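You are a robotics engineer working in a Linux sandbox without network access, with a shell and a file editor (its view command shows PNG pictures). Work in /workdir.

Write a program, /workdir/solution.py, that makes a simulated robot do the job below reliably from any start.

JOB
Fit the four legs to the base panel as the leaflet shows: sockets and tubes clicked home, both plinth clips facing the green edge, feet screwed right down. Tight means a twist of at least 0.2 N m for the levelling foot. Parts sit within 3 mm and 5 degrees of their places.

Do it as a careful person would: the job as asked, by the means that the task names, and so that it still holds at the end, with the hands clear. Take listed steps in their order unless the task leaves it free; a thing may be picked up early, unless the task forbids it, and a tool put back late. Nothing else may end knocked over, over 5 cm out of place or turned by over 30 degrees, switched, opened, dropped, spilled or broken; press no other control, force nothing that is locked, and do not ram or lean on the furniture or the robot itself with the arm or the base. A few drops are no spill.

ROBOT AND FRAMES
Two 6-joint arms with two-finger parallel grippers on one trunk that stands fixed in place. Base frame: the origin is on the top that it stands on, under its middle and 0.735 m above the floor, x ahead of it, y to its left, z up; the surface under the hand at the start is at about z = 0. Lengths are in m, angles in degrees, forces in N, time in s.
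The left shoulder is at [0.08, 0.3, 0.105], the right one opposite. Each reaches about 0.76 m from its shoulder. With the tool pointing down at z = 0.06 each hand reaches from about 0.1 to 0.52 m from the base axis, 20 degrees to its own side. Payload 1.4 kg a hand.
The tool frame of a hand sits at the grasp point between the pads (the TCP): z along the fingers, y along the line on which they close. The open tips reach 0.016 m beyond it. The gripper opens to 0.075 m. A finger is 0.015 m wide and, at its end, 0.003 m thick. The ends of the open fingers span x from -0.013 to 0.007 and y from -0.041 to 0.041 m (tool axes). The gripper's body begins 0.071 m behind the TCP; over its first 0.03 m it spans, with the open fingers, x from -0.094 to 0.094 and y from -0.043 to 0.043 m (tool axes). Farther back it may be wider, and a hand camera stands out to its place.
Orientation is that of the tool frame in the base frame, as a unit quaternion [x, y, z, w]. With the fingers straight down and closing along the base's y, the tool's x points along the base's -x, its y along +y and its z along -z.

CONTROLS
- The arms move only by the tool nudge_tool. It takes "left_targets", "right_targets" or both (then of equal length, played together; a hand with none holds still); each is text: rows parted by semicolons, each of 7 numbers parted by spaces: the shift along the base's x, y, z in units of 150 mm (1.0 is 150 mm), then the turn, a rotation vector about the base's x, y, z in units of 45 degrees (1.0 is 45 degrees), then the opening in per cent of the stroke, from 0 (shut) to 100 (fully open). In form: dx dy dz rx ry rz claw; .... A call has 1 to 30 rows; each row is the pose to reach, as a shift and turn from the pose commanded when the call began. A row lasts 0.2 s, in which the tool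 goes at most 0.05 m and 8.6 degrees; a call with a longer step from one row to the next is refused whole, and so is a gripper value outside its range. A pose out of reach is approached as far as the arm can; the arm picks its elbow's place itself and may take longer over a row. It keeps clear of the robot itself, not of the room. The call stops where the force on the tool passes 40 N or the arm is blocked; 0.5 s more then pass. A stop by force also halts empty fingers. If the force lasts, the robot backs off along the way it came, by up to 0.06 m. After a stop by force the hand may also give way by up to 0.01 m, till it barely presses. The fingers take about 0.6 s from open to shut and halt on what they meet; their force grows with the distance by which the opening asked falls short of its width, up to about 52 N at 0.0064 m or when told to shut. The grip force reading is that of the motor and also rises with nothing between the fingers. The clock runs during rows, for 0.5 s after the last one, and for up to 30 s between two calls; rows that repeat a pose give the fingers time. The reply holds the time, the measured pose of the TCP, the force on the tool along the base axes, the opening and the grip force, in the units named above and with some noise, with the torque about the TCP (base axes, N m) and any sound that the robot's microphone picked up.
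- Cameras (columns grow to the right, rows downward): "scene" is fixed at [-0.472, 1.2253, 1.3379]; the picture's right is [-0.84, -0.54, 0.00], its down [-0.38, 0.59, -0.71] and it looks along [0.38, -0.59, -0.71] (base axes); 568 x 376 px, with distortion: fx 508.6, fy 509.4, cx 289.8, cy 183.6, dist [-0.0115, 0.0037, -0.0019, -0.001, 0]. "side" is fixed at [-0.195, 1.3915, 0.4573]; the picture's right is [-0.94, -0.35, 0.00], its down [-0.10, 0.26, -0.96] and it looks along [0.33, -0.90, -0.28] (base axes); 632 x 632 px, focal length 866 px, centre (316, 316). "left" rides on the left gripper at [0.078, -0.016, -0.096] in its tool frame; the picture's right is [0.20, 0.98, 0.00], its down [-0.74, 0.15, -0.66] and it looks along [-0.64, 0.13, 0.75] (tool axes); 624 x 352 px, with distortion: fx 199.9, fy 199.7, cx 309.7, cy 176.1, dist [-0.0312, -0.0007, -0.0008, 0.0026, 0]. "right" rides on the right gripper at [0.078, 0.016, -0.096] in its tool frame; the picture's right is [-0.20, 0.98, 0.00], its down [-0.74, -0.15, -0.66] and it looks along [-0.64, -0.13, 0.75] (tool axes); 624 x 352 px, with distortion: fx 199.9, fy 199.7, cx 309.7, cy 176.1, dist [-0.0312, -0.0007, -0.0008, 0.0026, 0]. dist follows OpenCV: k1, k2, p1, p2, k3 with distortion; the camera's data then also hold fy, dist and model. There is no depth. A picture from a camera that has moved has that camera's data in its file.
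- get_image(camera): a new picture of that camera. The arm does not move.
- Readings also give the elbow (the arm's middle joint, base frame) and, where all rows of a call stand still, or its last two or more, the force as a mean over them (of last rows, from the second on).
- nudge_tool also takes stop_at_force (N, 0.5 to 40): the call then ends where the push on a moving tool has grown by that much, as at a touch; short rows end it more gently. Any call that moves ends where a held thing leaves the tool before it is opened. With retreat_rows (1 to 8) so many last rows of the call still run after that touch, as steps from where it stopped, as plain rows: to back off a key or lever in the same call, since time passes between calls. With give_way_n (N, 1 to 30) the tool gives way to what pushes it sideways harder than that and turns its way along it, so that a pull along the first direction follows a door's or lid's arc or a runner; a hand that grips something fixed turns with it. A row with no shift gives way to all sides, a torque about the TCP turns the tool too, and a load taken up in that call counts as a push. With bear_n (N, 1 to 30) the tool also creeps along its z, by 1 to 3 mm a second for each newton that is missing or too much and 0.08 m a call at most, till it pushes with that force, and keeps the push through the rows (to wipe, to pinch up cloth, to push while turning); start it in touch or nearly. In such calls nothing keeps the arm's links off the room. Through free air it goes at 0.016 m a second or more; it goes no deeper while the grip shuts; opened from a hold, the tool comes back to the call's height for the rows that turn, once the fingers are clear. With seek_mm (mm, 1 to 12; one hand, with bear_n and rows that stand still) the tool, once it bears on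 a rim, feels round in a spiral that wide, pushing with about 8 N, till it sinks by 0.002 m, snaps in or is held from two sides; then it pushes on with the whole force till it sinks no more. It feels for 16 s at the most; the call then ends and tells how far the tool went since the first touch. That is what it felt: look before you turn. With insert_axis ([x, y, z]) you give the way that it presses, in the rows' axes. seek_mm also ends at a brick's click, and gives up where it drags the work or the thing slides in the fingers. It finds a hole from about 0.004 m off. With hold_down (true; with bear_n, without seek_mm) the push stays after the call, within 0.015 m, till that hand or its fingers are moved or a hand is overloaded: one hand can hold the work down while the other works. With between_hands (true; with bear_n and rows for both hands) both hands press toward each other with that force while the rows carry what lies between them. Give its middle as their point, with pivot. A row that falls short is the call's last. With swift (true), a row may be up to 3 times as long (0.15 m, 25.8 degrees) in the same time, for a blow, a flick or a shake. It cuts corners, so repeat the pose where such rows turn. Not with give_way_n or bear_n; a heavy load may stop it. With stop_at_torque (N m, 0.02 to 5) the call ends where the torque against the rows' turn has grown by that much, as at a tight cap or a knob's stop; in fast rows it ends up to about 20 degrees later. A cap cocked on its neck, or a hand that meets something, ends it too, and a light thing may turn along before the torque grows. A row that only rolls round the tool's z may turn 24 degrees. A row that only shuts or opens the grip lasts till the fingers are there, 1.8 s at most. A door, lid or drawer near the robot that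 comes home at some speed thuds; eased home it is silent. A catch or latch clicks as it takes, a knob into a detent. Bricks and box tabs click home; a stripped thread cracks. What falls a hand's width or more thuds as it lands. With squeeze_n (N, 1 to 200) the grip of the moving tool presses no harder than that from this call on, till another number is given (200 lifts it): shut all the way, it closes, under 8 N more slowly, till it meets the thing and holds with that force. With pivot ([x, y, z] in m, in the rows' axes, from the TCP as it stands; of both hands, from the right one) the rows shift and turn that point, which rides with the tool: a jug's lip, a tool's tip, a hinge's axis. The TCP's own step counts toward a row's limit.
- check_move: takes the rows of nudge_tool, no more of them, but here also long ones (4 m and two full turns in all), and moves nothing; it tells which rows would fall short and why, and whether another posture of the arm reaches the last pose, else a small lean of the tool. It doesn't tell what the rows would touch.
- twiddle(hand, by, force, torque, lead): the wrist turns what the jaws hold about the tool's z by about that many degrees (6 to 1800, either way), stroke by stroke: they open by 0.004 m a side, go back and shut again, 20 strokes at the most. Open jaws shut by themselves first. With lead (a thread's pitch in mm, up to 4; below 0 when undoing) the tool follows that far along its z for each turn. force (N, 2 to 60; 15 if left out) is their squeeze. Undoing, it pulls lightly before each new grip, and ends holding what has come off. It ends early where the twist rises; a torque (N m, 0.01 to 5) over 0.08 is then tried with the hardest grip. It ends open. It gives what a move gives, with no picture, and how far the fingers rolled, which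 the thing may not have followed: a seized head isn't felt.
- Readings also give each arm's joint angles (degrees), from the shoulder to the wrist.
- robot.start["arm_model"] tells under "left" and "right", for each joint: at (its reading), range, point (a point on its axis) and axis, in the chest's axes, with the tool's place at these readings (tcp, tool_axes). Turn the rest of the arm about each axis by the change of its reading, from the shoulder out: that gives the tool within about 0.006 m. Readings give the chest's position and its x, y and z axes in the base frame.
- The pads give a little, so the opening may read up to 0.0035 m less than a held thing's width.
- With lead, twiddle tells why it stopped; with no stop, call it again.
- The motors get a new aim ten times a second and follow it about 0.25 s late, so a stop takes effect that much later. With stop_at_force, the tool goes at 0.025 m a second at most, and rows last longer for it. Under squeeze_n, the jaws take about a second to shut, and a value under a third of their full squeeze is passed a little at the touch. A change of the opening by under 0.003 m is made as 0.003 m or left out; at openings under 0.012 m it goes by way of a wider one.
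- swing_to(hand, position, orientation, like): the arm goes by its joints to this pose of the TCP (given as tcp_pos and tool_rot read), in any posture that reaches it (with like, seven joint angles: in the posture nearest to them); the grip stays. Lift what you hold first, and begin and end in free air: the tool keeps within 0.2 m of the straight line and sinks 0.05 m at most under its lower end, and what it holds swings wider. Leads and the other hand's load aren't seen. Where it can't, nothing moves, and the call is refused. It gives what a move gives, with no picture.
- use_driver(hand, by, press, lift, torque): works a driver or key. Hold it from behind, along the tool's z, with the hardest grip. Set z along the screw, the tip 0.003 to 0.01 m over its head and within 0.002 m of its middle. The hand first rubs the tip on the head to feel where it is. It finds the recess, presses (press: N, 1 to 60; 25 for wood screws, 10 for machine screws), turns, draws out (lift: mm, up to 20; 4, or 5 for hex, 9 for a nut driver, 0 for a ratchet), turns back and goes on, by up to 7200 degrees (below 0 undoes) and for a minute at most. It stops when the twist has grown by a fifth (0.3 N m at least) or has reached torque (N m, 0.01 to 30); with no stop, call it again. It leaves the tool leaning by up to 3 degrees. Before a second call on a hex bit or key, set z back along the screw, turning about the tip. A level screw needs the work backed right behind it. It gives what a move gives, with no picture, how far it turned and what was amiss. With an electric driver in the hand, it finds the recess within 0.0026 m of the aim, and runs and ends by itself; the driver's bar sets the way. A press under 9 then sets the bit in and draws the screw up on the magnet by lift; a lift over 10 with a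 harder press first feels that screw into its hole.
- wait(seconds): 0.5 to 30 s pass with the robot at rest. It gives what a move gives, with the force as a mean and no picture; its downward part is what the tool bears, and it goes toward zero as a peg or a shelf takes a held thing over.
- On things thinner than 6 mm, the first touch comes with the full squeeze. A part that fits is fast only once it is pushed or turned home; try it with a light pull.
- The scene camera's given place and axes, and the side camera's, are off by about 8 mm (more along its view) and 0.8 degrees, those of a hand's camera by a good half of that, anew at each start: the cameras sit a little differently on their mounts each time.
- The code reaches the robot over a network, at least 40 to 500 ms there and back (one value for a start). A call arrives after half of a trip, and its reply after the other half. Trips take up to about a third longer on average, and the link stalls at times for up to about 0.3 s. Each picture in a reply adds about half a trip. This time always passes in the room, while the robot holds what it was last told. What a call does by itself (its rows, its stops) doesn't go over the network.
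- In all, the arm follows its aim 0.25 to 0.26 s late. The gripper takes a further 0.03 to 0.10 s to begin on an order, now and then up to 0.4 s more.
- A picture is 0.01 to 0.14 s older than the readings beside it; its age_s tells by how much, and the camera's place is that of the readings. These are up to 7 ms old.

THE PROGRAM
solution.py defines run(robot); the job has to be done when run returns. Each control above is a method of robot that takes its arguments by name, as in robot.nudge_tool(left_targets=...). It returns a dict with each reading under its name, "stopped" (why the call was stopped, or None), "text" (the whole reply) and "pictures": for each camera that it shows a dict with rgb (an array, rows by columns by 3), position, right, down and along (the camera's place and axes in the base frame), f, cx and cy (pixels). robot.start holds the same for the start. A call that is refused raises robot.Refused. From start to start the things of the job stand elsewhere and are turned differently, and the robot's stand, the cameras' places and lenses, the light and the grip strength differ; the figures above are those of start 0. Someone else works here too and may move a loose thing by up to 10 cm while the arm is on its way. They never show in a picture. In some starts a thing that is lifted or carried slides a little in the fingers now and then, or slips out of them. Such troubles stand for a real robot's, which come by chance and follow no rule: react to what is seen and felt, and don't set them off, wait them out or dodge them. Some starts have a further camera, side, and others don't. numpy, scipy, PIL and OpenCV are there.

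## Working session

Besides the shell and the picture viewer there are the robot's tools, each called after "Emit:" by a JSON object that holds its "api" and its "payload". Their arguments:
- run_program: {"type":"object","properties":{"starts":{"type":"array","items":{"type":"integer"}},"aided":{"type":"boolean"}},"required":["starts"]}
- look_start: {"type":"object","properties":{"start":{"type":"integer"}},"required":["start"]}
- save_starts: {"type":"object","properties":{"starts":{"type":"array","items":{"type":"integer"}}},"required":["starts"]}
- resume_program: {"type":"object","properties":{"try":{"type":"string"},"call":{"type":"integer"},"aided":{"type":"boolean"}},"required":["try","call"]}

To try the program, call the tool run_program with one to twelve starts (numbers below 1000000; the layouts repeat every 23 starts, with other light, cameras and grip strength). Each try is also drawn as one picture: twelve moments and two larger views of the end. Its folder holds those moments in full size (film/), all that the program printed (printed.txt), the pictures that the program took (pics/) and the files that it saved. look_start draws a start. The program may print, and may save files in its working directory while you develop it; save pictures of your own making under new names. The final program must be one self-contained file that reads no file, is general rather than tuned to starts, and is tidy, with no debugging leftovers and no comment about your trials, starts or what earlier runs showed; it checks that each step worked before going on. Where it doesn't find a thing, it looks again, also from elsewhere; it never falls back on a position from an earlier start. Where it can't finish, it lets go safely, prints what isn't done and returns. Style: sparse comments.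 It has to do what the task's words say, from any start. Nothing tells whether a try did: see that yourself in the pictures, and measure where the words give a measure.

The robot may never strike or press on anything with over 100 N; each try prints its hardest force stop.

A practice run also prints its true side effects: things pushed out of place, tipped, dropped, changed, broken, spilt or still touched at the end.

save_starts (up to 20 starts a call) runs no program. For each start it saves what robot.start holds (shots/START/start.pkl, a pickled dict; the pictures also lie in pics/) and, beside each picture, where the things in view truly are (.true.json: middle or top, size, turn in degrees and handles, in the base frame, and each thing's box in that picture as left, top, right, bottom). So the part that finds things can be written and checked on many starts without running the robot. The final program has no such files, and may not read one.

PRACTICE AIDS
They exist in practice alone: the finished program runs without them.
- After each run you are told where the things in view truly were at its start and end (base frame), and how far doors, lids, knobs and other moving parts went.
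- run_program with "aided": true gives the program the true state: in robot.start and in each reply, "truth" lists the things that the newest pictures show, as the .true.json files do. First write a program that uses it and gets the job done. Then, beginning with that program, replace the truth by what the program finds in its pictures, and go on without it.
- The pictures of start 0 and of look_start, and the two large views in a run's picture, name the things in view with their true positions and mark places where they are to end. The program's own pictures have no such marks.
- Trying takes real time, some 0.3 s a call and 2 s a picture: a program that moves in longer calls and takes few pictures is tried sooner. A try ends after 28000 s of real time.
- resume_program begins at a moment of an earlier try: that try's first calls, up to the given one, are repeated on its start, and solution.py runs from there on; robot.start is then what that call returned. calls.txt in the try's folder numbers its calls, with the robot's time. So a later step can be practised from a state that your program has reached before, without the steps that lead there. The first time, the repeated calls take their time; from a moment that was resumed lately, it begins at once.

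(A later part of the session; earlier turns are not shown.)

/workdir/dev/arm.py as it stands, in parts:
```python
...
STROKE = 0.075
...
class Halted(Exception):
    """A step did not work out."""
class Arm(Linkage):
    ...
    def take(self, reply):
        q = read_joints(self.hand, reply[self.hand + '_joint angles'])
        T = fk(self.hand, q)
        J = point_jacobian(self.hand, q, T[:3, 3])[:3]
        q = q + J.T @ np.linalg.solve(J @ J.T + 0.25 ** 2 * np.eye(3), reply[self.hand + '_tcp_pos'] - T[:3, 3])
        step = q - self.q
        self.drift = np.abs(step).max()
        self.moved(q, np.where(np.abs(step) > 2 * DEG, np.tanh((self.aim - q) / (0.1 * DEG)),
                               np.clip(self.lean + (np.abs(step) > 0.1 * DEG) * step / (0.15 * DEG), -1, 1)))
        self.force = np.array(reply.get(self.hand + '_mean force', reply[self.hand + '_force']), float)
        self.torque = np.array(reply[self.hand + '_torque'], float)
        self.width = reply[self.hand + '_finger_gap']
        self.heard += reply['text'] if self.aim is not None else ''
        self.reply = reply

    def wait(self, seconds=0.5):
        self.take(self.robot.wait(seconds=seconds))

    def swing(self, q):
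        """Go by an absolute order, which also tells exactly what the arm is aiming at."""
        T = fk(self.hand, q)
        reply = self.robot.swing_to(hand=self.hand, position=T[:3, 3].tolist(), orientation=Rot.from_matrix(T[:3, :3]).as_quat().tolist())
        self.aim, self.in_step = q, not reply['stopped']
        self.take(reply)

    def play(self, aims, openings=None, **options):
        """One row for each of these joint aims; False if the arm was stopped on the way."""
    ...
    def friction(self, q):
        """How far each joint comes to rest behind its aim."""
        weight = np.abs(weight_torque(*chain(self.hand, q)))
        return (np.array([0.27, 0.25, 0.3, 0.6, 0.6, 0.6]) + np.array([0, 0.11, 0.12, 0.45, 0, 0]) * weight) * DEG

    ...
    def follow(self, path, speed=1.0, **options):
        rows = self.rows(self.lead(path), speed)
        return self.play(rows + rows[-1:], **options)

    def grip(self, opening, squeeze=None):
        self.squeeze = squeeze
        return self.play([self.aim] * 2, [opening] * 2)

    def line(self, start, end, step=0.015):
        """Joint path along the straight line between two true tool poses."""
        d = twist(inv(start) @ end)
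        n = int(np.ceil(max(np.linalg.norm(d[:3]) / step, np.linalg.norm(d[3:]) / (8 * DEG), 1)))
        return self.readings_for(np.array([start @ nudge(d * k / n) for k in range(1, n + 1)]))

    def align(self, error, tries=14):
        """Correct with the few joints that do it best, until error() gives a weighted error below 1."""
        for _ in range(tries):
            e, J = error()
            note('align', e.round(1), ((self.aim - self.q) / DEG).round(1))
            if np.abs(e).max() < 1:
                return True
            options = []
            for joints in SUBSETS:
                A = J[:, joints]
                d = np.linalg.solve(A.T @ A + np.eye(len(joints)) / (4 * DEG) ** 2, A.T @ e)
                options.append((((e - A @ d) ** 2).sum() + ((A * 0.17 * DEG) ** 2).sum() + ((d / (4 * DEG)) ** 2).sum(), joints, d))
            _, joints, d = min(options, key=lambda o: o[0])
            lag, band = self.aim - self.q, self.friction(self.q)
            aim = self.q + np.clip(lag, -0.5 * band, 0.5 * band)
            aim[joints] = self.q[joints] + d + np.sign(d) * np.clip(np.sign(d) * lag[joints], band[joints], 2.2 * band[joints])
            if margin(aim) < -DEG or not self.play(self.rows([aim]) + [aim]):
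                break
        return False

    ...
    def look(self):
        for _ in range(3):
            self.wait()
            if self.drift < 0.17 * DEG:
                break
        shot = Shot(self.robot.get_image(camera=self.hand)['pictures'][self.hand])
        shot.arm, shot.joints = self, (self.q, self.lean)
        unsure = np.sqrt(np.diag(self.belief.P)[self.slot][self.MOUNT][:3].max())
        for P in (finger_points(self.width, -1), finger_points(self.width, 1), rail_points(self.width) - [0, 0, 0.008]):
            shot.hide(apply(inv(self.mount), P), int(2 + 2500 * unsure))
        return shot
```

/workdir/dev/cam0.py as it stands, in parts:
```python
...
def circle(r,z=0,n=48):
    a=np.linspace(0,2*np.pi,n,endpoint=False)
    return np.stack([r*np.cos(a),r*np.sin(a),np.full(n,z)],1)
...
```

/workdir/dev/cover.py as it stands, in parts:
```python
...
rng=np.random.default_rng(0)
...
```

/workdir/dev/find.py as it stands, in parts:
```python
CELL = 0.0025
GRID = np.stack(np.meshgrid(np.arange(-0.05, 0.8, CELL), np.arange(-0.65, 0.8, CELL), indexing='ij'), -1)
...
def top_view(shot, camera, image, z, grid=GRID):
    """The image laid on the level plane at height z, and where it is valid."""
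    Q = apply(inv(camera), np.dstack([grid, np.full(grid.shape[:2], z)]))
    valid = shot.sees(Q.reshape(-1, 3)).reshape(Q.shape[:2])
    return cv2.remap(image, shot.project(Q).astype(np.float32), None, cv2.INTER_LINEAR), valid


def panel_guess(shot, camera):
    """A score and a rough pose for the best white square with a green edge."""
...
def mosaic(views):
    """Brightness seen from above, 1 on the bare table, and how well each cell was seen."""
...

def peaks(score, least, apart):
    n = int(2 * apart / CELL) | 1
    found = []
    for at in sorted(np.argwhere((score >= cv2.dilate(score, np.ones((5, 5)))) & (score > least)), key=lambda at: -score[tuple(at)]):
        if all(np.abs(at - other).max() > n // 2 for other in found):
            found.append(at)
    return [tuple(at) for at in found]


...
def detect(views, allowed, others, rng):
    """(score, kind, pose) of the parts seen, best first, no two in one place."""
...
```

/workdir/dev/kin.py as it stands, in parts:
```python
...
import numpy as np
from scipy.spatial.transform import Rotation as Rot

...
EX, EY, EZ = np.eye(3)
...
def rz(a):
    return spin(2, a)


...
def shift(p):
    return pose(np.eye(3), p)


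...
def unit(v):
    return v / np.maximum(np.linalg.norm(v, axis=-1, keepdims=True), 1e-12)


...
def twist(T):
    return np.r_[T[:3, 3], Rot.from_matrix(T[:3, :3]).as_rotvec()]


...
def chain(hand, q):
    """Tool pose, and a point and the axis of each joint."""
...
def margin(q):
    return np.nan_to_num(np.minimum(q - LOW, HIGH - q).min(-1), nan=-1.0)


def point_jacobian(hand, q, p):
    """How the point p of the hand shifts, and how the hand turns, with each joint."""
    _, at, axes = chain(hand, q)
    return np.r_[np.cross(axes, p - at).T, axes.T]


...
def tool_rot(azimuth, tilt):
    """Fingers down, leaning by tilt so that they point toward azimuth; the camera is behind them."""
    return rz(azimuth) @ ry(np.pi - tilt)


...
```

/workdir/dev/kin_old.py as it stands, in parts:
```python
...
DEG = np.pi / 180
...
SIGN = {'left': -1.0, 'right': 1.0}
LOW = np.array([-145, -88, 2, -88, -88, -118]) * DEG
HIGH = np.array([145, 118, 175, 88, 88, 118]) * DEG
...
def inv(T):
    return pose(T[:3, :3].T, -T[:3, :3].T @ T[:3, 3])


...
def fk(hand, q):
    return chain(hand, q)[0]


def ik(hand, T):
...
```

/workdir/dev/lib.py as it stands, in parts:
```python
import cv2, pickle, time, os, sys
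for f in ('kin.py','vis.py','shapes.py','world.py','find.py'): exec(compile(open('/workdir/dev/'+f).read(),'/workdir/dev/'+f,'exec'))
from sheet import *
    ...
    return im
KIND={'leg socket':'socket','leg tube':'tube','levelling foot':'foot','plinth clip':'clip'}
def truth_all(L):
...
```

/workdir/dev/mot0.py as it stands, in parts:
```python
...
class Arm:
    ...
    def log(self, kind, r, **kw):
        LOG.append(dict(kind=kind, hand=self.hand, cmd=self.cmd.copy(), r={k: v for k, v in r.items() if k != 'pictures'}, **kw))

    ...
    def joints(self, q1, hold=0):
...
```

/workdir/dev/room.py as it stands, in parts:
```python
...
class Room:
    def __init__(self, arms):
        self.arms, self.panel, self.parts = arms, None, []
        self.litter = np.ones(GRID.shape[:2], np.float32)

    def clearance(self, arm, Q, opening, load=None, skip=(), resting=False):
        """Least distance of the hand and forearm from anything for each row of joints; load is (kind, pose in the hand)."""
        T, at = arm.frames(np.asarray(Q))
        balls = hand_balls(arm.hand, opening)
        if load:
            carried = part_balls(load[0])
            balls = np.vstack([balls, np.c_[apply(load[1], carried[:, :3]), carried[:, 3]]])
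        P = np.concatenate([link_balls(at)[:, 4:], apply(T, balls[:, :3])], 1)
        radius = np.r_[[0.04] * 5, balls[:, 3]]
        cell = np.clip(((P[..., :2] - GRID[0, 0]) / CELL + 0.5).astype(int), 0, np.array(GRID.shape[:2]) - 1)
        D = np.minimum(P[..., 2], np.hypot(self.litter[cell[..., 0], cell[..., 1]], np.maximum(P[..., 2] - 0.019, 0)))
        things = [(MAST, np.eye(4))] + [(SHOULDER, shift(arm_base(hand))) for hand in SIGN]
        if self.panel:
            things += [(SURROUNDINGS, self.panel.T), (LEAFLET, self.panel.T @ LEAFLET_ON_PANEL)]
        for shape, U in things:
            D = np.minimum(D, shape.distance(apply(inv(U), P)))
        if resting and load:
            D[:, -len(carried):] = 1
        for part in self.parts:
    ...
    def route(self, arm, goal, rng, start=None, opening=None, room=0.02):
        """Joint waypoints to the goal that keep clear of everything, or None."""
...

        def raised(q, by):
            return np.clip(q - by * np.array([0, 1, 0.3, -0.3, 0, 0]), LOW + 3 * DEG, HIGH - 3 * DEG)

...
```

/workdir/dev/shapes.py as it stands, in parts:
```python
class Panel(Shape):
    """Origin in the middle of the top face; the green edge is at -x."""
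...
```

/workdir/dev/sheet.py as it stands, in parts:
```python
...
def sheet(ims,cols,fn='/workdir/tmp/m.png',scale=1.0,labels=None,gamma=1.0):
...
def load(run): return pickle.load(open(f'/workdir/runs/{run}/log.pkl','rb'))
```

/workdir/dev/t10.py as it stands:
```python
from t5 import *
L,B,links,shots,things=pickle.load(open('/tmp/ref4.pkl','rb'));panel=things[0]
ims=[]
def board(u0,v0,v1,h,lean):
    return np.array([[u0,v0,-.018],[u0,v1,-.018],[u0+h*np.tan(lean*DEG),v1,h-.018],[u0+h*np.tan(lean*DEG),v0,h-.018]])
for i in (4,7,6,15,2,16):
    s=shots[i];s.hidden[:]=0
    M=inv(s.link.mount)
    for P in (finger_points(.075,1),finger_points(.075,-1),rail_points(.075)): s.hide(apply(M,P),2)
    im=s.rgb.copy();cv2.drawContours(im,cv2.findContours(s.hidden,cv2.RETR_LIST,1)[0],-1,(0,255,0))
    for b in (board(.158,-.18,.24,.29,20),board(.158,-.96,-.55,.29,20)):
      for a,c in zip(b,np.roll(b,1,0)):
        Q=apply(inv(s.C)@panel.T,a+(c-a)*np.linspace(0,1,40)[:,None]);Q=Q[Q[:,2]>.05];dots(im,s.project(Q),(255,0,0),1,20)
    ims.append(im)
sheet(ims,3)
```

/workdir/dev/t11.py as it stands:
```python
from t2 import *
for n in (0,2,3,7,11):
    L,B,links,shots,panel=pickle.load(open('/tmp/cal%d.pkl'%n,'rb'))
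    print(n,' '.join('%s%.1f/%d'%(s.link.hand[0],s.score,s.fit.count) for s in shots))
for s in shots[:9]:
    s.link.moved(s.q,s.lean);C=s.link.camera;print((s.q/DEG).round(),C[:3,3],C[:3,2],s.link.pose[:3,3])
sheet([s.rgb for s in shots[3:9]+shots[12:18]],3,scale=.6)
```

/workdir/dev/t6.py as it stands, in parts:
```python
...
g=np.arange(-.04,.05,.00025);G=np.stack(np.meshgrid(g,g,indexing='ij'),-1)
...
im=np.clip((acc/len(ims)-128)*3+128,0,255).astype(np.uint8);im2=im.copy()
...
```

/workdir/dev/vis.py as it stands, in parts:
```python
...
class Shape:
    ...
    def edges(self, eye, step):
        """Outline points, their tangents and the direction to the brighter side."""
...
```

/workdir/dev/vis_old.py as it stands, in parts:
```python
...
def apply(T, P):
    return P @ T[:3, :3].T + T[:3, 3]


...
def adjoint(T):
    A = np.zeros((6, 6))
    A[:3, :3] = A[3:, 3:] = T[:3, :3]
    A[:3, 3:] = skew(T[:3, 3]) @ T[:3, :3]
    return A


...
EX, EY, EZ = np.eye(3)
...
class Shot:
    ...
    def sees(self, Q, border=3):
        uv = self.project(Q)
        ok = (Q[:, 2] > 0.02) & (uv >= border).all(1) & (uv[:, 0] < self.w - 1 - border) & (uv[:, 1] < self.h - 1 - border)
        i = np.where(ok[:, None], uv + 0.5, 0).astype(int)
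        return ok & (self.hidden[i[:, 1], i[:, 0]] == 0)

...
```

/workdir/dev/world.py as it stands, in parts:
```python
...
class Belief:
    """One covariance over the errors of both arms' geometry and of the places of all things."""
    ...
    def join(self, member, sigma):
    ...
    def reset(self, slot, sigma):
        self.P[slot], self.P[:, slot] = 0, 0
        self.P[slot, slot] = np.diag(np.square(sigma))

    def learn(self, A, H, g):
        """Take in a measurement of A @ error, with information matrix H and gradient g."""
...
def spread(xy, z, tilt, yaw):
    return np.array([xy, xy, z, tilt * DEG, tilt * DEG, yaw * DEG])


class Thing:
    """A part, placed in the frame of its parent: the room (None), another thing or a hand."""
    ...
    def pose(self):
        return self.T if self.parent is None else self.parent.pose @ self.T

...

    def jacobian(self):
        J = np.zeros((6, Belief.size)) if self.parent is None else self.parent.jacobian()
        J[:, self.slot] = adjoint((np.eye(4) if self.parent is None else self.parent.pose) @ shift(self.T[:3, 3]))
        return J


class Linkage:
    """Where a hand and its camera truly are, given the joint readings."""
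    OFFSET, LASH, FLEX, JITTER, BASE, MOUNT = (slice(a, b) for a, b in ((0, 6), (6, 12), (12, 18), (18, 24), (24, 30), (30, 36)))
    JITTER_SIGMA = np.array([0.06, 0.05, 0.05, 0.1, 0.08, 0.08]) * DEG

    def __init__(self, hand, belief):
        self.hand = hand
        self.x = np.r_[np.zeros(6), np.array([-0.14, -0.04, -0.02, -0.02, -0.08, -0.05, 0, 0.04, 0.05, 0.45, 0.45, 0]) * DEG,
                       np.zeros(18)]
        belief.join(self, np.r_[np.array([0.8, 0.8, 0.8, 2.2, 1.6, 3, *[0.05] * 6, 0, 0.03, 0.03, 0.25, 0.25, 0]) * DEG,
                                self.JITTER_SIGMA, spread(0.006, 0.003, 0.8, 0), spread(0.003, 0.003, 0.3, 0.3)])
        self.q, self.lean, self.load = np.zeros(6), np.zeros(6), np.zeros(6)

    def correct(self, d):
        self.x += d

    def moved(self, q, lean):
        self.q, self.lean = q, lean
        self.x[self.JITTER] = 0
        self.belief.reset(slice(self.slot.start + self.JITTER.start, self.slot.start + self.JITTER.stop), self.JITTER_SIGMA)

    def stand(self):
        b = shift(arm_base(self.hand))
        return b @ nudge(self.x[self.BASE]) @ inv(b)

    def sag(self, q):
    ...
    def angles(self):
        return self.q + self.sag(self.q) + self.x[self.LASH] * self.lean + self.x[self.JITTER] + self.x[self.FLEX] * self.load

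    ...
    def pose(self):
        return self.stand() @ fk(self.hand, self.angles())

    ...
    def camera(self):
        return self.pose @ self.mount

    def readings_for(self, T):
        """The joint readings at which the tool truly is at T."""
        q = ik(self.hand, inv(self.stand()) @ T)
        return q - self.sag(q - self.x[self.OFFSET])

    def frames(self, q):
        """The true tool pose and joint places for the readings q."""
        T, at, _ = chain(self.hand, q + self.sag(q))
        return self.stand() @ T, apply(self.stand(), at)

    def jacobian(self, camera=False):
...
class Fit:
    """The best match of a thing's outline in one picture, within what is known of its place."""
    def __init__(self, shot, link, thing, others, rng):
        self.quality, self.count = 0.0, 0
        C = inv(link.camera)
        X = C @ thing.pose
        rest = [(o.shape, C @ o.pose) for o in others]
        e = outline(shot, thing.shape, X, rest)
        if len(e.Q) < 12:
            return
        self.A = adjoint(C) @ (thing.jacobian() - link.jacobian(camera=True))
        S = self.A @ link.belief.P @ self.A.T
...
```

View /workdir/tmp/m.png

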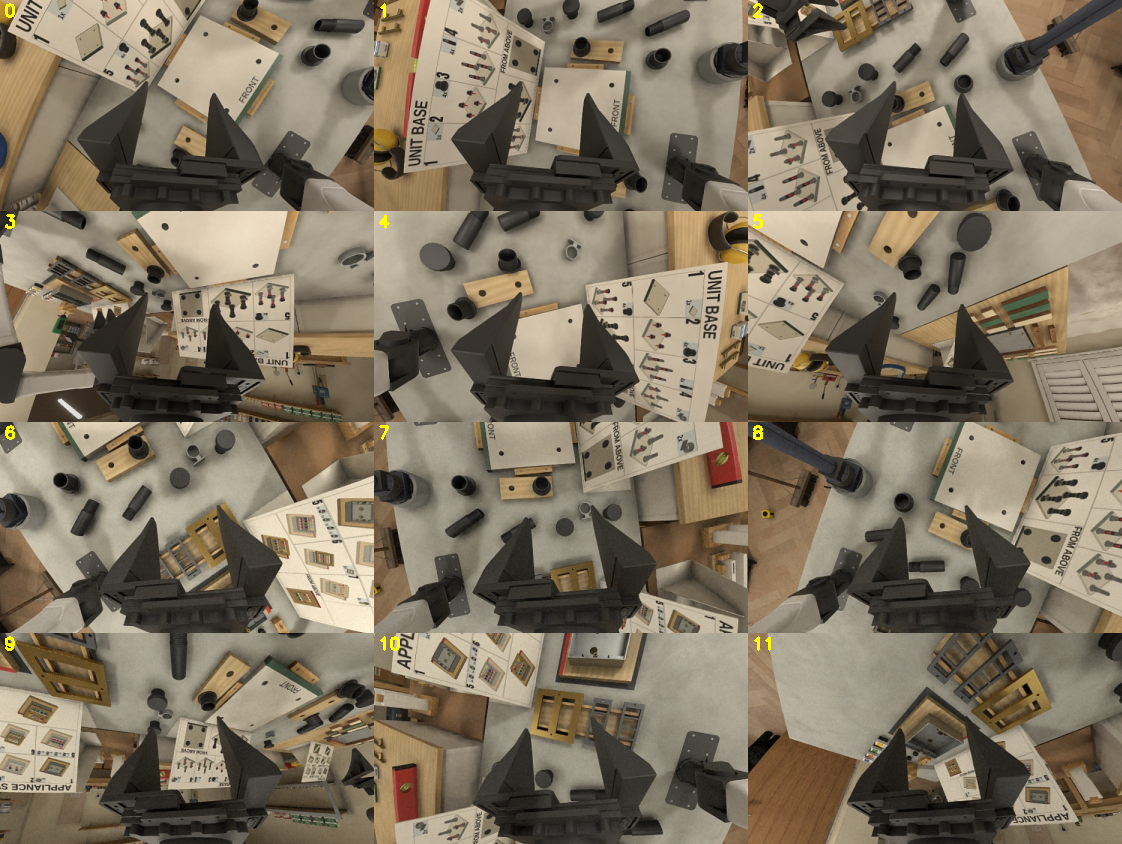

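```bash
cd /workdir/dev; mkdir -p old; mv band.py cam0.py cover.py exp?.py fit?.py fit?.pkl kin_old.py vis_old.py mot0.py t1.py t3.py t6.py t7.py t8.py t9.py t10.py t11.py old/
cat > cell.py <<'E'


# Looking round

FIRST_VIEWS = np.array([[25, -10, 100, 75, 40, -90], [0, 0, 85, 75, 40, -90], [-30, -5, 95, 75, 40, -90], [-35, -20, 100, 70, 0, 0]]) * DEG
PARKED = np.array([40, -15, 100, 80, 0, 0]) * DEG
COUNT = {'socket': 4, 'tube': 4, 'clip': 2, 'foot': 4}


def mirrored(arm, q):
    return q * np.array([-1, 1, 1, 1, -1, -1]) ** (arm.hand == 'right')


def sight(shot, C, cells):
    """How well a camera at each of the poses C sees each spot of the table."""
    Q = apply(inv(C), np.c_[cells, np.full(len(cells), 0.02)])
    d2 = (Q ** 2).sum(-1)
    return shot.sees(Q.reshape(-1, 3), 15).reshape(d2.shape) * (C[..., 2, 3, None] ** 2 / d2) ** 3 / d2


class Cell(Room):
    def __init__(self, robot):
        self.belief, self.rng = Belief(), np.random.default_rng(0)
        super().__init__([Arm(robot, hand, self.belief) for hand in SIGN])

    def travel(self, arm, goal, opening=None):
        if not arm.in_step:
            arm.swing(np.clip(arm.q, LOW + DEG, HIGH - DEG))
        if opening is not None and abs(opening - arm.opening) > 0.002:
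            arm.grip(opening)
        path = self.route(arm, goal, self.rng)
        note('travel', arm.hand, goal / DEG, path and len(path))
        if path is None or not arm.follow(path, 0.9):
            raise Halted('the %s arm found no clear way' % arm.hand)

    def park(self, arm):
        if np.abs(arm.q - mirrored(arm, PARKED)).max() > 10 * DEG:
            self.travel(arm, mirrored(arm, PARKED))

    def match(self, shot, things):
        """Learn from where the picture shows these things; gives their fits."""
        arm, fits = shot.arm, {}
        now = arm.q, arm.lean
        if shot.joints[0] is not arm.q:
            arm.moved(*shot.joints)
        for thing in things:
            if np.linalg.norm(thing.pose[:3, 3] - arm.camera[:3, 3]) < 0.6:
                fit = fits[thing] = Fit(shot, arm, thing, [o for o in self.parts if o is not thing], self.rng)
                if fit.sound:
                    self.belief.learn(fit.A, fit.H, fit.g)
        note('fits', shot, fits)
        if now[0] is not arm.q:
            arm.moved(*now)
        return fits

    def views(self, shots):
        out = []
        for shot in shots:
            now = shot.arm.q, shot.arm.lean
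            shot.arm.moved(*shot.joints)
            out.append((shot, shot.arm.camera))
            shot.arm.moved(*now)
        return out

    def calibrate(self, arm, shots):
        """Find the panel in the pictures and tie the arm's geometry to it."""
        guesses = [(*panel_guess(shot, C), shot, C) for shot, C in self.views(shots)]
        now = arm.q, arm.lean
        for score, T, shot, C in sorted(guesses, key=lambda g: -g[0]):
            if score > 1.2:
                if self.panel is None:
                    self.panel = Thing('panel', T)
                    self.belief.join(self.panel, spread(0.05, 0.0002, 0.02, 8))
                arm.moved(*shot.joints)
                H, back = np.diag(spread(0.012, 0.015, 6, 4) ** -2.0), inv(self.panel.T)
                self.belief.learn(adjoint(back) @ (self.panel.jacobian() - arm.jacobian(camera=True)), H, H @ twist(back @ arm.camera @ inv(C) @ T))
                arm.moved(*now)
                if any(fit.sound for fit in self.match(shot, [self.panel]).values()):
                    return sum(fit.sound for other in shots if other is not shot for fit in self.match(other, [self.panel]).values()) > 0
        return False

    def scan(self, arm, cells, shots, most, need=5.0):
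        """Take more pictures until these spots of the table are well seen."""
        Q = mirrored(arm, self.rng.uniform([-70, -25, 45, 45, -45, -110], [115, 55, 125, 84, 45, 110], (9000, 6)) * DEG)
        T = arm.frames(Q)[0]
        C = T @ arm.mount
        keep = np.flatnonzero((C[:, 2, 2] < -0.8) & (C[:, 2, 3] < 0.36) & (T[:, 2, 3] > 0.15))[:900]
        gains = sight(arm.blinkers, C[keep], cells)
        seen = sum(sight(shot, camera, cells) for shot, camera in self.views(shots)) + np.zeros(len(cells))
        for _ in range(most):
            gain = (np.sqrt(np.minimum(seen + gains, need)) - np.sqrt(np.minimum(seen, need))).mean(1) / np.sqrt(need)
            if gain.max() < 0.03:
                break
            for i in np.argsort(0.02 * np.abs(Q[keep] - arm.q).max(1) - gain / gain.max() * 0.2)[:60]:
                if self.clearance(arm, Q[keep[i]][None], arm.opening)[0] > 0.03 and self.route(arm, Q[keep[i]], self.rng):
                    self.travel(arm, Q[keep[i]])
                    shots.append(arm.look())
                    self.match(shots[-1], [self.panel])
                    seen += gains[i]
                    break

    def on_panel(self, grid):
        return np.moveaxis((grid - self.panel.T[:2, 3]) @ self.panel.T[:2, :2], -1, 0)

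    def table(self):
        """Where loose parts may lie."""
        u, v = self.on_panel(GRID)
        return (u < 0.35) & (np.abs(v) < 0.6) & ~((u > 0.14) & (np.abs(v) < 0.2)) & (np.maximum(np.abs(u), np.abs(v)) > 0.145) & (GRID[..., 0] > 0.02)

    def add(self, kind, T):
        part = Thing(kind, T)
        self.belief.join(part, part.unrest())
        self.parts.append(part)
        return part

    def survey(self):
        shots = []
        for arm in self.arms:
            T = fk(arm.hand, arm.q)
            arm.swing(ik(arm.hand, shift((0.14 - T[2, 3]) * EZ) @ T))
        for arm in self.arms:
            own = []
            for q in [*FIRST_VIEWS, *(FIRST_VIEWS[::-1] + np.array([-12, 0, 0, 0, 0, 10]) * DEG)]:
                self.travel(arm, mirrored(arm, q), 0.0)
                own.append(arm.look())
                if len(own) % len(FIRST_VIEWS) == 0 and self.calibrate(arm, own):
                    break
            else:
                raise Halted('the panel was not found')
            shots += own
            v = -SIGN[arm.hand] * self.on_panel(GRID)[1]
            self.scan(arm, GRID[::8, ::8][(self.table() & (v > 0) & (v < 0.52))[::8, ::8]], shots, 6)
            self.park(arm)
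        views = self.views(shots)
        self.litter = litter(views)
        for score, kind, T in detect(views, self.table(), [], self.rng):
            note('found', kind, score, T[:3, 3], T[:3, 2])
            if sum(p.kind == kind for p in self.parts) < COUNT[kind]:
                self.add(kind, T)
        for arm in self.arms:
            self.belief.reset(arm.slot, 0.5 * arm.doubt)
        self.belief.reset(self.panel.slot, spread(0.002, 0.0002, 0.02, 0.5))
        for shot in shots:
            self.match(shot, [self.panel] + self.parts)
        self.floor = 0.0

    def observe(self, arm, first=()):
        """Take a picture and bring all that it shows up to date."""
        shot = arm.look()
        rest = sorted((p for p in self.parts if p not in first), key=lambda p: np.linalg.norm(p.pose[:3, 3] - arm.camera[:3, 3]))
        return self.match(shot, [self.panel, *rest[:8], *first])
E
python3 - <<'E'
import re
def sub(fn,a,b,cnt=1):
    s=open(fn).read(); assert a in s,(fn,a); open(fn,'w').write(s.replace(a,b,cnt))
sub('world.py','''        belief.join(self, np.r_[np.array([0.8, 0.8, 0.8, 2.2, 1.6, 3, *[0.05] * 6, 0, 0.03, 0.03, 0.25, 0.25, 0]) * DEG,
                                self.JITTER_SIGMA, spread(0.006, 0.003, 0.8, 0), spread(0.003, 0.003, 0.3, 0.3)])
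''','''        self.doubt = np.r_[np.array([0.8, 0.8, 0.8, 2.2, 1.6, 3, *[0.05] * 6, 0, 0.03, 0.03, 0.25, 0.25, 0]) * DEG,
                           self.JITTER_SIGMA, spread(0.006, 0.003, 0.8, 0), spread(0.003, 0.003, 0.3, 0.3)]
        belief.join(self, self.doubt)
''')
sub('world.py','''    def jacobian(self):
        J = np.zeros((6, Belief.size)) if self.parent is None else self.parent.jacobian()
        J[:, self.slot] = adjoint((np.eye(4) if self.parent is None else self.parent.pose) @ shift(self.T[:3, 3]))
        return J
''','''    def jacobian(self):
        J = np.zeros((6, Belief.size)) if self.parent is None else self.parent.jacobian()
        J[:, self.slot] = adjoint((np.eye(4) if self.parent is None else self.parent.pose) @ shift(self.T[:3, 3]))
        return J

    def unrest(self):
        """How far a part that lies loose may be from its guessed pose."""
        return spread(0.003, 0.0004, 1.5 if 0.1 < abs(self.T[2, 2]) < 0.98 else 0.3, 5)

    def loosen(self, sigma):
        self.belief.P[self.slot, self.slot] += np.diag(np.square(sigma))

    def attach(self, parent):
        """From now on the thing moves with this parent."""
        before, T = self.jacobian(), self.pose
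        self.parent, self.T = parent, T if parent is None else inv(parent.pose) @ T
        after = self.jacobian()
        own = after[:, self.slot].copy()
        after[:, self.slot] = 0
        A, P = np.linalg.solve(own, before - after), self.belief.P
        rows = A @ P
        P[self.slot], P[:, self.slot] = rows, rows.T
        P[self.slot, self.slot] = rows @ A.T

    def bind(self, rows, misses, sigmas):
        """Take it as measured that rows @ (shift and turn in the parent's frame) = misses."""
        A = np.zeros((len(rows), Belief.size))
        A[:, self.slot] = rows
        H = np.diag(np.array(sigmas) ** -2.0)
        self.belief.learn(A, H, H @ misses)
''')
sub('world.py','self.quality, self.count = 0.0, 0','self.quality, self.count, self.sound = 0.0, 0, False')
s=open('world.py').read()
s=s.rstrip('\n')+'''
        self.sound = self.count > (40 if thing.kind == 'panel' else 15) and self.quality > 0.6 and self.surprise < 5
'''
open('world.py','w').write(s)
sub('arm.py','''        return shot
''','''        self.blinkers = shot
        return shot
''')
sub('arm.py',"self.heard += reply['text'] if self.aim is not None else ''","self.heard += reply['text']")
sub('room.py','''        self.arms, self.panel, self.parts = arms, None, []
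''','''        self.arms, self.panel, self.parts, self.floor = arms, None, [], 0.11
''')
sub('room.py','D = np.minimum(P[..., 2], np.hypot','D = np.minimum(P[..., 2] - self.floor + 0.008 * resting, np.hypot')
sub('find.py','''def peaks(''','''def litter(views):
    """Distance from each cell to the nearest coloured thing, such as a wooden block."""
    total, weights = 0, 1e-6
    for shot, C in views:
        rgb, valid = top_view(shot, C, shot.rgb, 0.018)
        d2 = ((GRID - C[:2, 3]) ** 2).sum(2) + C[2, 3] ** 2
        w = valid * (C[2, 3] ** 2 / d2) ** 3 / d2
        if w.max() > 0.3:
            tone = np.log(rgb + np.float32(25))
            tone -= np.median(tone[w > 0.1 * w.max()], 0)
            total, weights = total + w * (np.ptp(tone, axis=2) > 0.2) * (tone.max(2) > -0.45), weights + w
    coloured = cv2.morphologyEx((total / weights > 0.5).astype(np.uint8), cv2.MORPH_OPEN, np.ones((3, 3)))
    return cv2.distanceTransform(1 - coloured, cv2.DIST_L2, 5) * CELL


def peaks(''')
E
cat > t12.py <<'E'
from t2 import *
ims=[]
for n in (0,2,3,7):
    L,B,links,shots,panel=pickle.load(open('/tmp/cal%d.pkl'%n,'rb'))
    views=[]
    for s in shots: s.link.moved(s.q,s.lean);views.append((s,s.link.camera))
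    D=litter(views);b=np.clip(mosaic(views)[0]*150,0,255).astype(np.uint8);im=np.dstack([b,b,b]);im[D==0,0]=255
    ims.append(im[::-1,::-1])
sheet(ims,2)
E
export OMP_NUM_THREADS=1 OPENBLAS_NUM_THREADS=1; python3 t12.py
```

```text
(no output)
```

View /workdir/tmp/m.png

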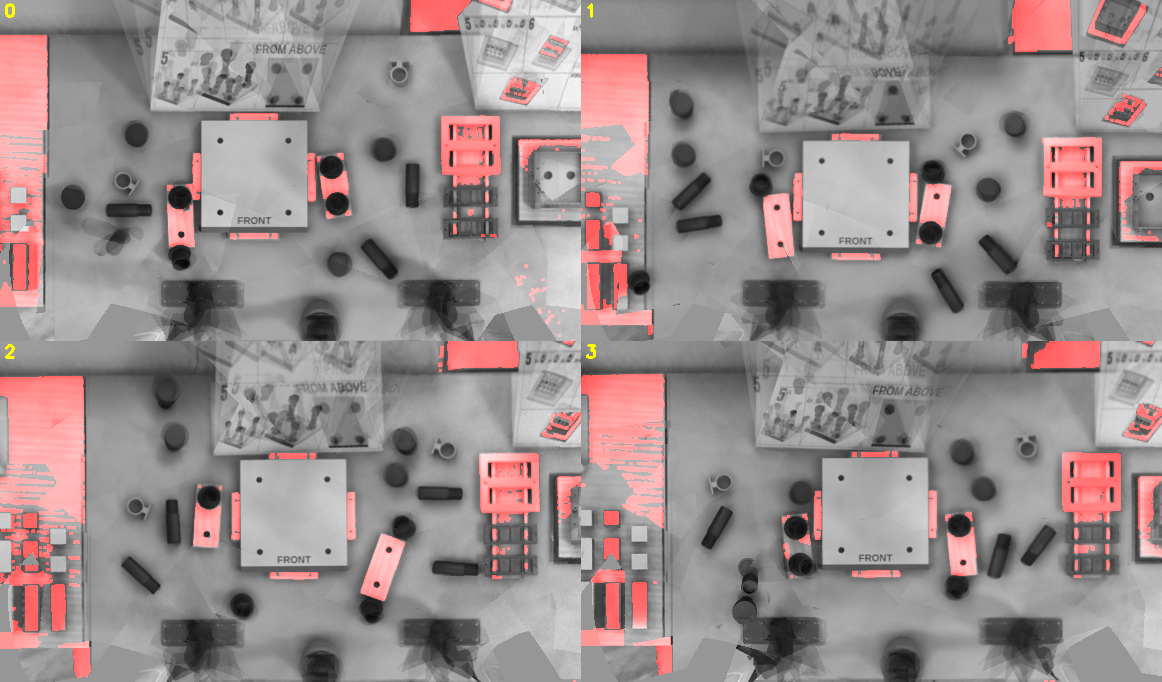

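```bash
cd /workdir/dev
cat > plan.py <<'E'


# Choosing grasps

class Grasp:
    """The tool's pose in a part's frame, and the part's width between the pads."""

    def __init__(self, width, height, tilt, turn=0, back=0.0, ahead=0.0, cost=0.0):
        self.T = shift(ahead * EX) @ pose(rz(turn * DEG)) @ pose(tool_rot(0, tilt * DEG), [-back, 0, height])
        self.width, self.opening, self.cost, self.tilt = width, min(width + 0.022, STROKE), cost, tilt


GRASPS = {'socket': [Grasp(0.043, 0.015, t, cost=(t < 0) * 1.0) for t in (-20, -10, 0, 10, 20, 30, 40)],
          'tube': [Grasp(0.030, 0.036, t) for t in (0, 15, 30, 45)] +
                  [Grasp(0.034, 0.002, t, back=np.sign(t) * 0.005, cost=c) for t, c in ((60, 0), (70, 1), (90, 1), (-45, 0), (-55, 1), (-70, 1), (-90, 1))],
          'clip': [Grasp(0.042, 0.012, t, turn) for turn in (0, 180) for t in (-20, 0, 15, 30, 45)] +
                  [Grasp(0.056, 0.012, t, turn, ahead=0.007) for turn in (90, -90) for t in (-20, 0, 15, 30, 45)],
          'foot': [Grasp(0.0574, 0.017, t) for t in (0, 10, 20, 30, 40, 50)]}
TURNS = pose(rz(np.arange(0, 360, 10) * DEG))


def raised(T, by):
    return shift(by * EZ) @ T


def backed(T, by):
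    """The tool pose drawn back, half upward and half along the fingers."""
    return shift(by * unit(EZ - T[..., :3, 2])) @ T


def rate(room, arm, poses, opening, skip, push=0.0):
    """The cost of each column of tool poses; inf where one is out of reach or touches something."""
    Q = arm.readings_for(np.array(poses))
    spare = margin(Q).min(0)
    cost, ok = np.full(len(spare), np.inf), spare > 3 * DEG
    if ok.any():
        Q = Q[:, ok]
        gap = room.clearance(arm, Q.reshape(-1, 6), opening, skip=skip, resting=True).reshape(len(Q), -1).min(0)
        T, at, axes = chain(arm.hand, Q[0])
        levers = np.cross(axes, T[:, None, :3, 3] - at)[:, 3:, 2]
        cost[ok] = np.where(gap > 0.002, (np.maximum(0.016 - gap, 0) / 0.005) ** 2, np.inf) + \
            (np.maximum(14 * DEG - spare[ok], 0) / (6 * DEG)) ** 2 + ((levers / 0.06) ** 2).sum(1) * (0.05 + push) + 0.2 * Q[0, :, 5] ** 2
    return cost


def best(costs, turns):
    return costs.min(), turns[costs.argmin()]


def pick_stance(room, arm, part, grasp, T=None):
    """The cost and the best turn about the part's axis for picking it up."""
    turns = TURNS[:1] if part.kind == 'clip' else TURNS
    tool = (part.pose if T is None else T) @ turns @ grasp.T
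    skew = np.abs(tool[:, 2, 1])
    fit = (skew < (0.2 if part.kind == 'tube' else 0.6)) & (tool[:, 2, 2] < -0.3)
    if not fit.any():
        return np.inf, turns[0]
    tool = tool[fit]
    return best(rate(room, arm, [tool, backed(tool, 0.055), raised(tool, 0.03)], grasp.opening, [part]) + (skew[fit] / 0.2) ** 2, turns[fit])


def place_stance(room, arm, part, hold, opening, seat):
    """The same for bringing it to its seat with the tool at the pose hold in the part's frame."""
    turns = TURNS[:1] if part.kind == 'clip' else TURNS
    tool = seat.pose @ turns @ hold
    low = raised(tool, seat.release)
    return best(rate(room, arm, [low, raised(tool, seat.entry + 0.025), backed(low, 0.06)], opening, [part, *seat.below], seat.push), turns)
E
cat > job.py <<'E'


# The job

class Seat:
    """Where one part of one leg belongs."""
    LEVEL = {'socket': 0.010, 'tube': 0.058, 'clip': 0.041, 'foot': 0.105}
    ENTRY = {'socket': 0.012, 'tube': 0.0275, 'clip': 0.0795, 'foot': 0.0275}
    HALF = {'socket': 0.022, 'tube': 0.0535, 'clip': 0.009, 'foot': 0.021}

    def __init__(self, panel, kind, hole, below):
        self.panel, self.kind, self.hole, self.below, self.part = panel, kind, hole, below, None
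        self.T = pose(rz(np.pi), Panel.holes[hole] + self.LEVEL[kind] * EZ)
        self.entry, self.tip = self.ENTRY[kind], shift(-self.HALF[kind] * EZ)
        self.release = {'clip': 0.01, 'foot': self.entry - 0.005}.get(kind, 0.0)
        self.push = {'socket': 1.0, 'tube': 0.1}.get(kind, 0.0)

    @property
    def pose(self):
        return self.panel.T @ self.T


class Job(Cell):
    def choose(self, seats):
        """The part, arm and grasp for the first seat, such that all of the seats are served best."""
        kind = seats[0].kind
        loose = [p for p in self.parts if p.kind == kind and p.parent is None]
        ways = [(arm, grasp) for arm in self.arms for grasp in GRASPS[kind]]
        picks = np.array([[pick_stance(self, arm, part, grasp)[0] + grasp.cost for arm, grasp in ways] for part in loose])
        places = np.array([[place_stance(self, arm, loose[0], grasp.T, grasp.opening, seat)[0] for arm, grasp in ways] for seat in seats])
        costs = np.minimum(places[:, None] + picks, 1000)
        j = linear_sum_assignment(costs.min(2))[1][0]
        note('choose', costs.min(2), 'picks', picks[j], 'places', places[0])
        if costs[0, j].min() >= 1000:
            raise Halted('no grasp')
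        return loose[j], *ways[costs[0, j].argmin()]

    def pick(self, arm, part, grasp):
        part.T = part.T @ pick_stance(self, arm, part, grasp)[1]
        note('pick', arm.hand, part.kind, part.pose[:3, 3], 'tilt', grasp.tilt)
        self.travel(arm, arm.readings_for(backed(part.pose @ grasp.T, 0.055)), grasp.opening)
        part.loosen(part.unrest())
        if not self.observe(arm, [part])[part].sound:
            raise Halted('not there')
        arm.follow(arm.line(arm.pose, backed(part.pose @ grasp.T, 0.003)), 0.4)
        tolerance = np.r_[0.0015, 0.002, 0.0012, [3 * DEG] * 3]
        arm.align(np.eye(4), part.pose @ grasp.T, tolerance)
        self.observe(arm, [part])
        arm.align(np.eye(4), part.pose @ grasp.T, 1.3 * tolerance)
        arm.grip(0.0, 40)
        arm.wait()
        note('gripped', arm.width, twist(inv(part.pose @ grasp.T) @ arm.pose) * [1e3, 1e3, 1e3, 57.3, 57.3, 57.3])
        if abs(arm.width + 0.001 - grasp.width) > 0.004:
            raise Halted('missed')
        part.attach(arm)
        arm.held = part
        part.loosen(np.r_[0.0007, 0.006, 0.0007, 5 * DEG, 2 * DEG, 5 * DEG])
        axis = part.T[:3, 2]
        part.bind(np.array([np.r_[EY, 0, 0, 0], np.r_[0, 0, 0, np.cross(axis, EY)]]), np.array([inv(grasp.T)[1, 3] - part.T[1, 3], -axis[1]]), [0.0002, 0.4 * DEG])
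        arm.follow(arm.line(arm.pose, raised(arm.pose, 0.03)), 0.4)
        self.observe(arm, [part])
        note('in hand', twist(part.T @ grasp.T) * [1e3, 1e3, 1e3, 57.3, 57.3, 57.3])

    def bring(self, arm, seat, opening):
        part = arm.held
        cost, turn = place_stance(self, arm, part, inv(part.T), opening, seat)
        note('bring', seat.hole, cost)
        self.travel(arm, arm.readings_for(raised(seat.pose @ turn, seat.entry + 0.025) @ inv(part.T)))
        self.observe(arm, [part])
        arm.follow(arm.line(arm.pose, raised(seat.pose @ turn, seat.entry + 0.009) @ inv(part.T)), 0.3)
        tolerance = np.r_[0.0006, 0.0006, 0.003, 1.5 * DEG, 1.5 * DEG, (2 if part.kind == 'clip' else 10) * DEG]
        for _ in range(4):
            self.observe(arm, [part])
            if arm.align(part.T @ seat.tip, raised(seat.pose @ turn, seat.entry) @ seat.tip, tolerance, hover=0.006) == 0:
                break
        return turn

    def miss(self, arm, seat):
        T = inv(seat.pose) @ arm.held.pose
        return np.r_[(T @ seat.tip)[:2, 3] * 1e3, T[2, 3] * 1e3, T[:2, 2] / DEG]

    def fit(self, seats):
        seat = seats[0]
        part, arm, grasp = self.choose(seats)
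        self.park(next(a for a in self.arms if a is not arm))
        self.pick(arm, part, grasp)
        turn = self.bring(arm, seat, grasp.opening)
        note('hover', self.miss(arm, seat))
        arm.sink(part.pose[:3, 3], self.miss(arm, seat)[2] / 1e3 - seat.entry + 0.003)
        note('sunk', self.miss(arm, seat), arm.force)
        q = arm.readings_for(seat.pose @ turn @ inv(part.T))
        for force in (0, 4, 8, 12, 17, 22, 28, 35):
            arm.heard = ''
            aim = arm.pushing(q, seat.pose[:3, 3], -force * EZ)
            ok = arm.play(arm.rows([aim], 0.12) + [aim] * 2)
            note('push', force, self.miss(arm, seat), arm.force, arm.width, [t for t in arm.heard.split('\n') if 'sound' in t or 'click' in t])
            if 'click' in arm.heard or not ok:
                break
        arm.play(arm.rows([q], 0.15) + [q] * 2)
        note('eased', self.miss(arm, seat), arm.force)
        self.observe(arm, [part])
        note('seen', self.miss(arm, seat), arm.force)
        part.attach(self.panel)
        part.loosen(spread(0.001, 0.001, 1, 1))
        arm.held, seat.part = None, part
        arm.grip(grasp.opening)
        arm.follow(arm.line(arm.pose, backed(arm.pose, 0.06)), 0.4)
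        self.observe(arm, [part])
        note('left', (part.T[:3, 3] - seat.T[:3, 3]) * 1e3, part.T[:2, 2] / DEG)
        note('truth', arm, part)

    def work(self):
        self.survey()
        self.seats = []
        for kind in STAGES:
            holes = [0, 1] if kind == 'clip' else [2, 3, 0, 1]
            seats = [Seat(self.panel, kind, h, [s.part for s in self.seats if s.hole == h]) for h in holes]
            self.seats += seats
            while seats:
                self.fit(seats)
                seats = seats[1:]


STAGES = ['socket', 'tube']


def run(robot):
    try:
        Job(robot).work()
    except Halted as why:
        print('Not done:', why)
E
cat > debug.py <<'E'

import traceback
np.set_printoptions(linewidth=250, suppress=True, precision=3)
DBG = dict(time=0.0, calls=0, pic=0, truth=[])
TRUE_NAME = {'socket': 'leg socket', 'tube': 'leg tube', 'foot': 'levelling foot', 'clip': 'plinth clip'}


def fmt(a):
    if isinstance(a, (float, np.floating)):
        return '%.4g' % a
    if isinstance(a, np.ndarray):
        big = np.nanmax(np.abs(np.where(np.isfinite(a), a, 0)), initial=0) > 1.0001
        return str(np.round(a, 1 if big else 3).tolist()).replace(',', '').replace('1000.0', '-').replace('inf', '-')
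    return str(a)


def note(tag, *args):
    if tag == 'fits':
        shot, fits = args
        im = cv2.resize(shot.rgb, None, fx=1.5, fy=1.5, interpolation=cv2.INTER_CUBIC)
        edge = cv2.morphologyEx(cv2.resize(shot.hidden, im.shape[1::-1], interpolation=cv2.INTER_NEAREST), cv2.MORPH_GRADIENT, np.ones((2, 2))) > 0
        im[edge] = (70, 70, 160)
        for f in fits.values():
            if f.count:
                for u, g in zip(f.edges.uv, f.good):
                    cv2.circle(im, tuple(np.round(((u + 0.5) * 1.5 - 0.5) * 16).astype(int).tolist()), 10, ((0, 255, 0) if f.sound else (255, 255, 0)) if g else (255, 0, 0), -1, cv2.LINE_AA, 4)
        DBG['pic'] += 1
        cv2.imwrite('v%03d.jpg' % DBG['pic'], im[:, :, ::-1], [cv2.IMWRITE_JPEG_QUALITY, 88])
        args = ['v%03d' % DBG['pic']] + ['%s%d/%.2f/%.1f%s' % (t.kind[0], f.count, f.quality, f.surprise, '' if f.sound else '!') for t, f in fits.items() if f.count]
    if tag == 'truth':
        arm, part = args
        near = [t for t in DBG['truth'] if t['name'] == TRUE_NAME[part.kind]]
        near.sort(key=lambda t: np.linalg.norm(np.array(t['centre']) - part.pose[:3, 3]))
        args = [part.pose[:3, 3]] + [(t['centre'], t['yaw'], t['tilt']) for t in near[:1]]
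    with open('notes.txt', 'a') as f:
        f.write('%.0f #%d %s %s\n' % (DBG['time'], DBG['calls'], tag, ' '.join(fmt(a) for a in args)))


class Tap:
    def __init__(self, robot):
        self.robot, self.start = robot, robot.start
        self.Refused = robot.Refused

    def __getattr__(self, name):
        def call(**kw):
            r = getattr(self.robot, name)(**kw)
            DBG['calls'] += 1
            DBG['time'] = r.get('time', DBG['time'])
            DBG['truth'] = r.get('truth') or DBG['truth']
            odd = [t for t in r['text'].split('\n') if not t.startswith(('left', 'right', 'time', 'chest', 'truth')) and name != 'get_image']
            if odd:
                note('said', odd)
            return r
        return call


_run = run


def run(robot):
    try:
        _run(Tap(robot))
    except Exception:
        note('crash', traceback.format_exc())
        print(traceback.format_exc()[-400:])
    note('end')
E
cat > build.py <<'E'
import sys,re
mods='kin vis shapes world find arm room cell plan job'.split()
s=''.join(open('/workdir/dev/%s.py'%m).read() for m in mods)
if 'final' in sys.argv:
    s=''.join(l for l in s.splitlines(True) if not l.strip().startswith('note('))
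else:
    s+=open('/workdir/dev/debug.py').read()
    for a in sys.argv[1:]:
        s+='\n'+(open(a).read() if a.endswith('.py') else a)+'\n'
compile(s,'solution.py','exec')
open('/workdir/solution.py','w').write(s)
print(len(s.splitlines()),'lines')
E
python3 - <<'E'
def sub(fn,a,b,cnt=1):
    s=open(fn).read(); assert a in s,(fn,a); open(fn,'w').write(s.replace(a,b,cnt))
sub('kin.py','from scipy.spatial','from scipy.optimize import linear_sum_assignment\nfrom scipy.spatial')
s=open('arm.py').read()
a=s.index('    def align(');b=s.index('            options = []')
s=s[:a]+'''    def jacobian_at(self, point):
        return point_jacobian(self.hand, self.angles(), apply(inv(self.stand()), point))

    def align(self, frame, goal, tolerance, hover=None, tries=12):
        """Bring a frame of the hand to the goal, moving the few joints that do it best; gives the number of moves.

        With hover it stays that much higher, at the place from which the shoulder alone lowers it onto the goal."""
        W = adjoint(pose(goal[:3, :3].T)) / tolerance[:, None]
        for moves in range(tries):
            T = self.pose @ frame
            e, J = np.r_[goal[:3, 3] - T[:3, 3], twist(goal @ inv(T))[3:]], self.jacobian_at(T[:3, 3])
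            if hover:
                slide = J[:, 1] / J[2, 1] - np.eye(6)[2]
                e, J = e - slide * e[2] + hover * np.eye(6)[2], J - np.outer(slide, J[2])
            e, J = W @ e, W @ J
            note('  align', e, (self.aim - self.q) / DEG)
            if np.abs(e).max() < 1:
                return moves
'''+s[b:]
s=s.replace('''                break
        return False

    def pushing''','''                break
        return tries

    def sink(self, point, depth):
        """Lower the point with the shoulder alone."""
        aim = self.aim.copy()
        aim[1] = self.q[1] - depth / self.jacobian_at(point)[2, 1] + self.friction(self.q)[1]
        return self.play(self.rows([aim], 0.1) + [aim] * 2)

    def pushing''')
open('arm.py','w').write(s)
sub('room.py','def raised(q, by)','def lifted(q, by)')
s=open('room.py').read().replace('raised(','lifted(');open('room.py','w').write(s)
E
python3 build.py "STAGES=['socket']"; python3 -m pyflakes ../solution.py 2>&1 | head
```

```text
1430 lines
python3.13: No module named pyflakes
```

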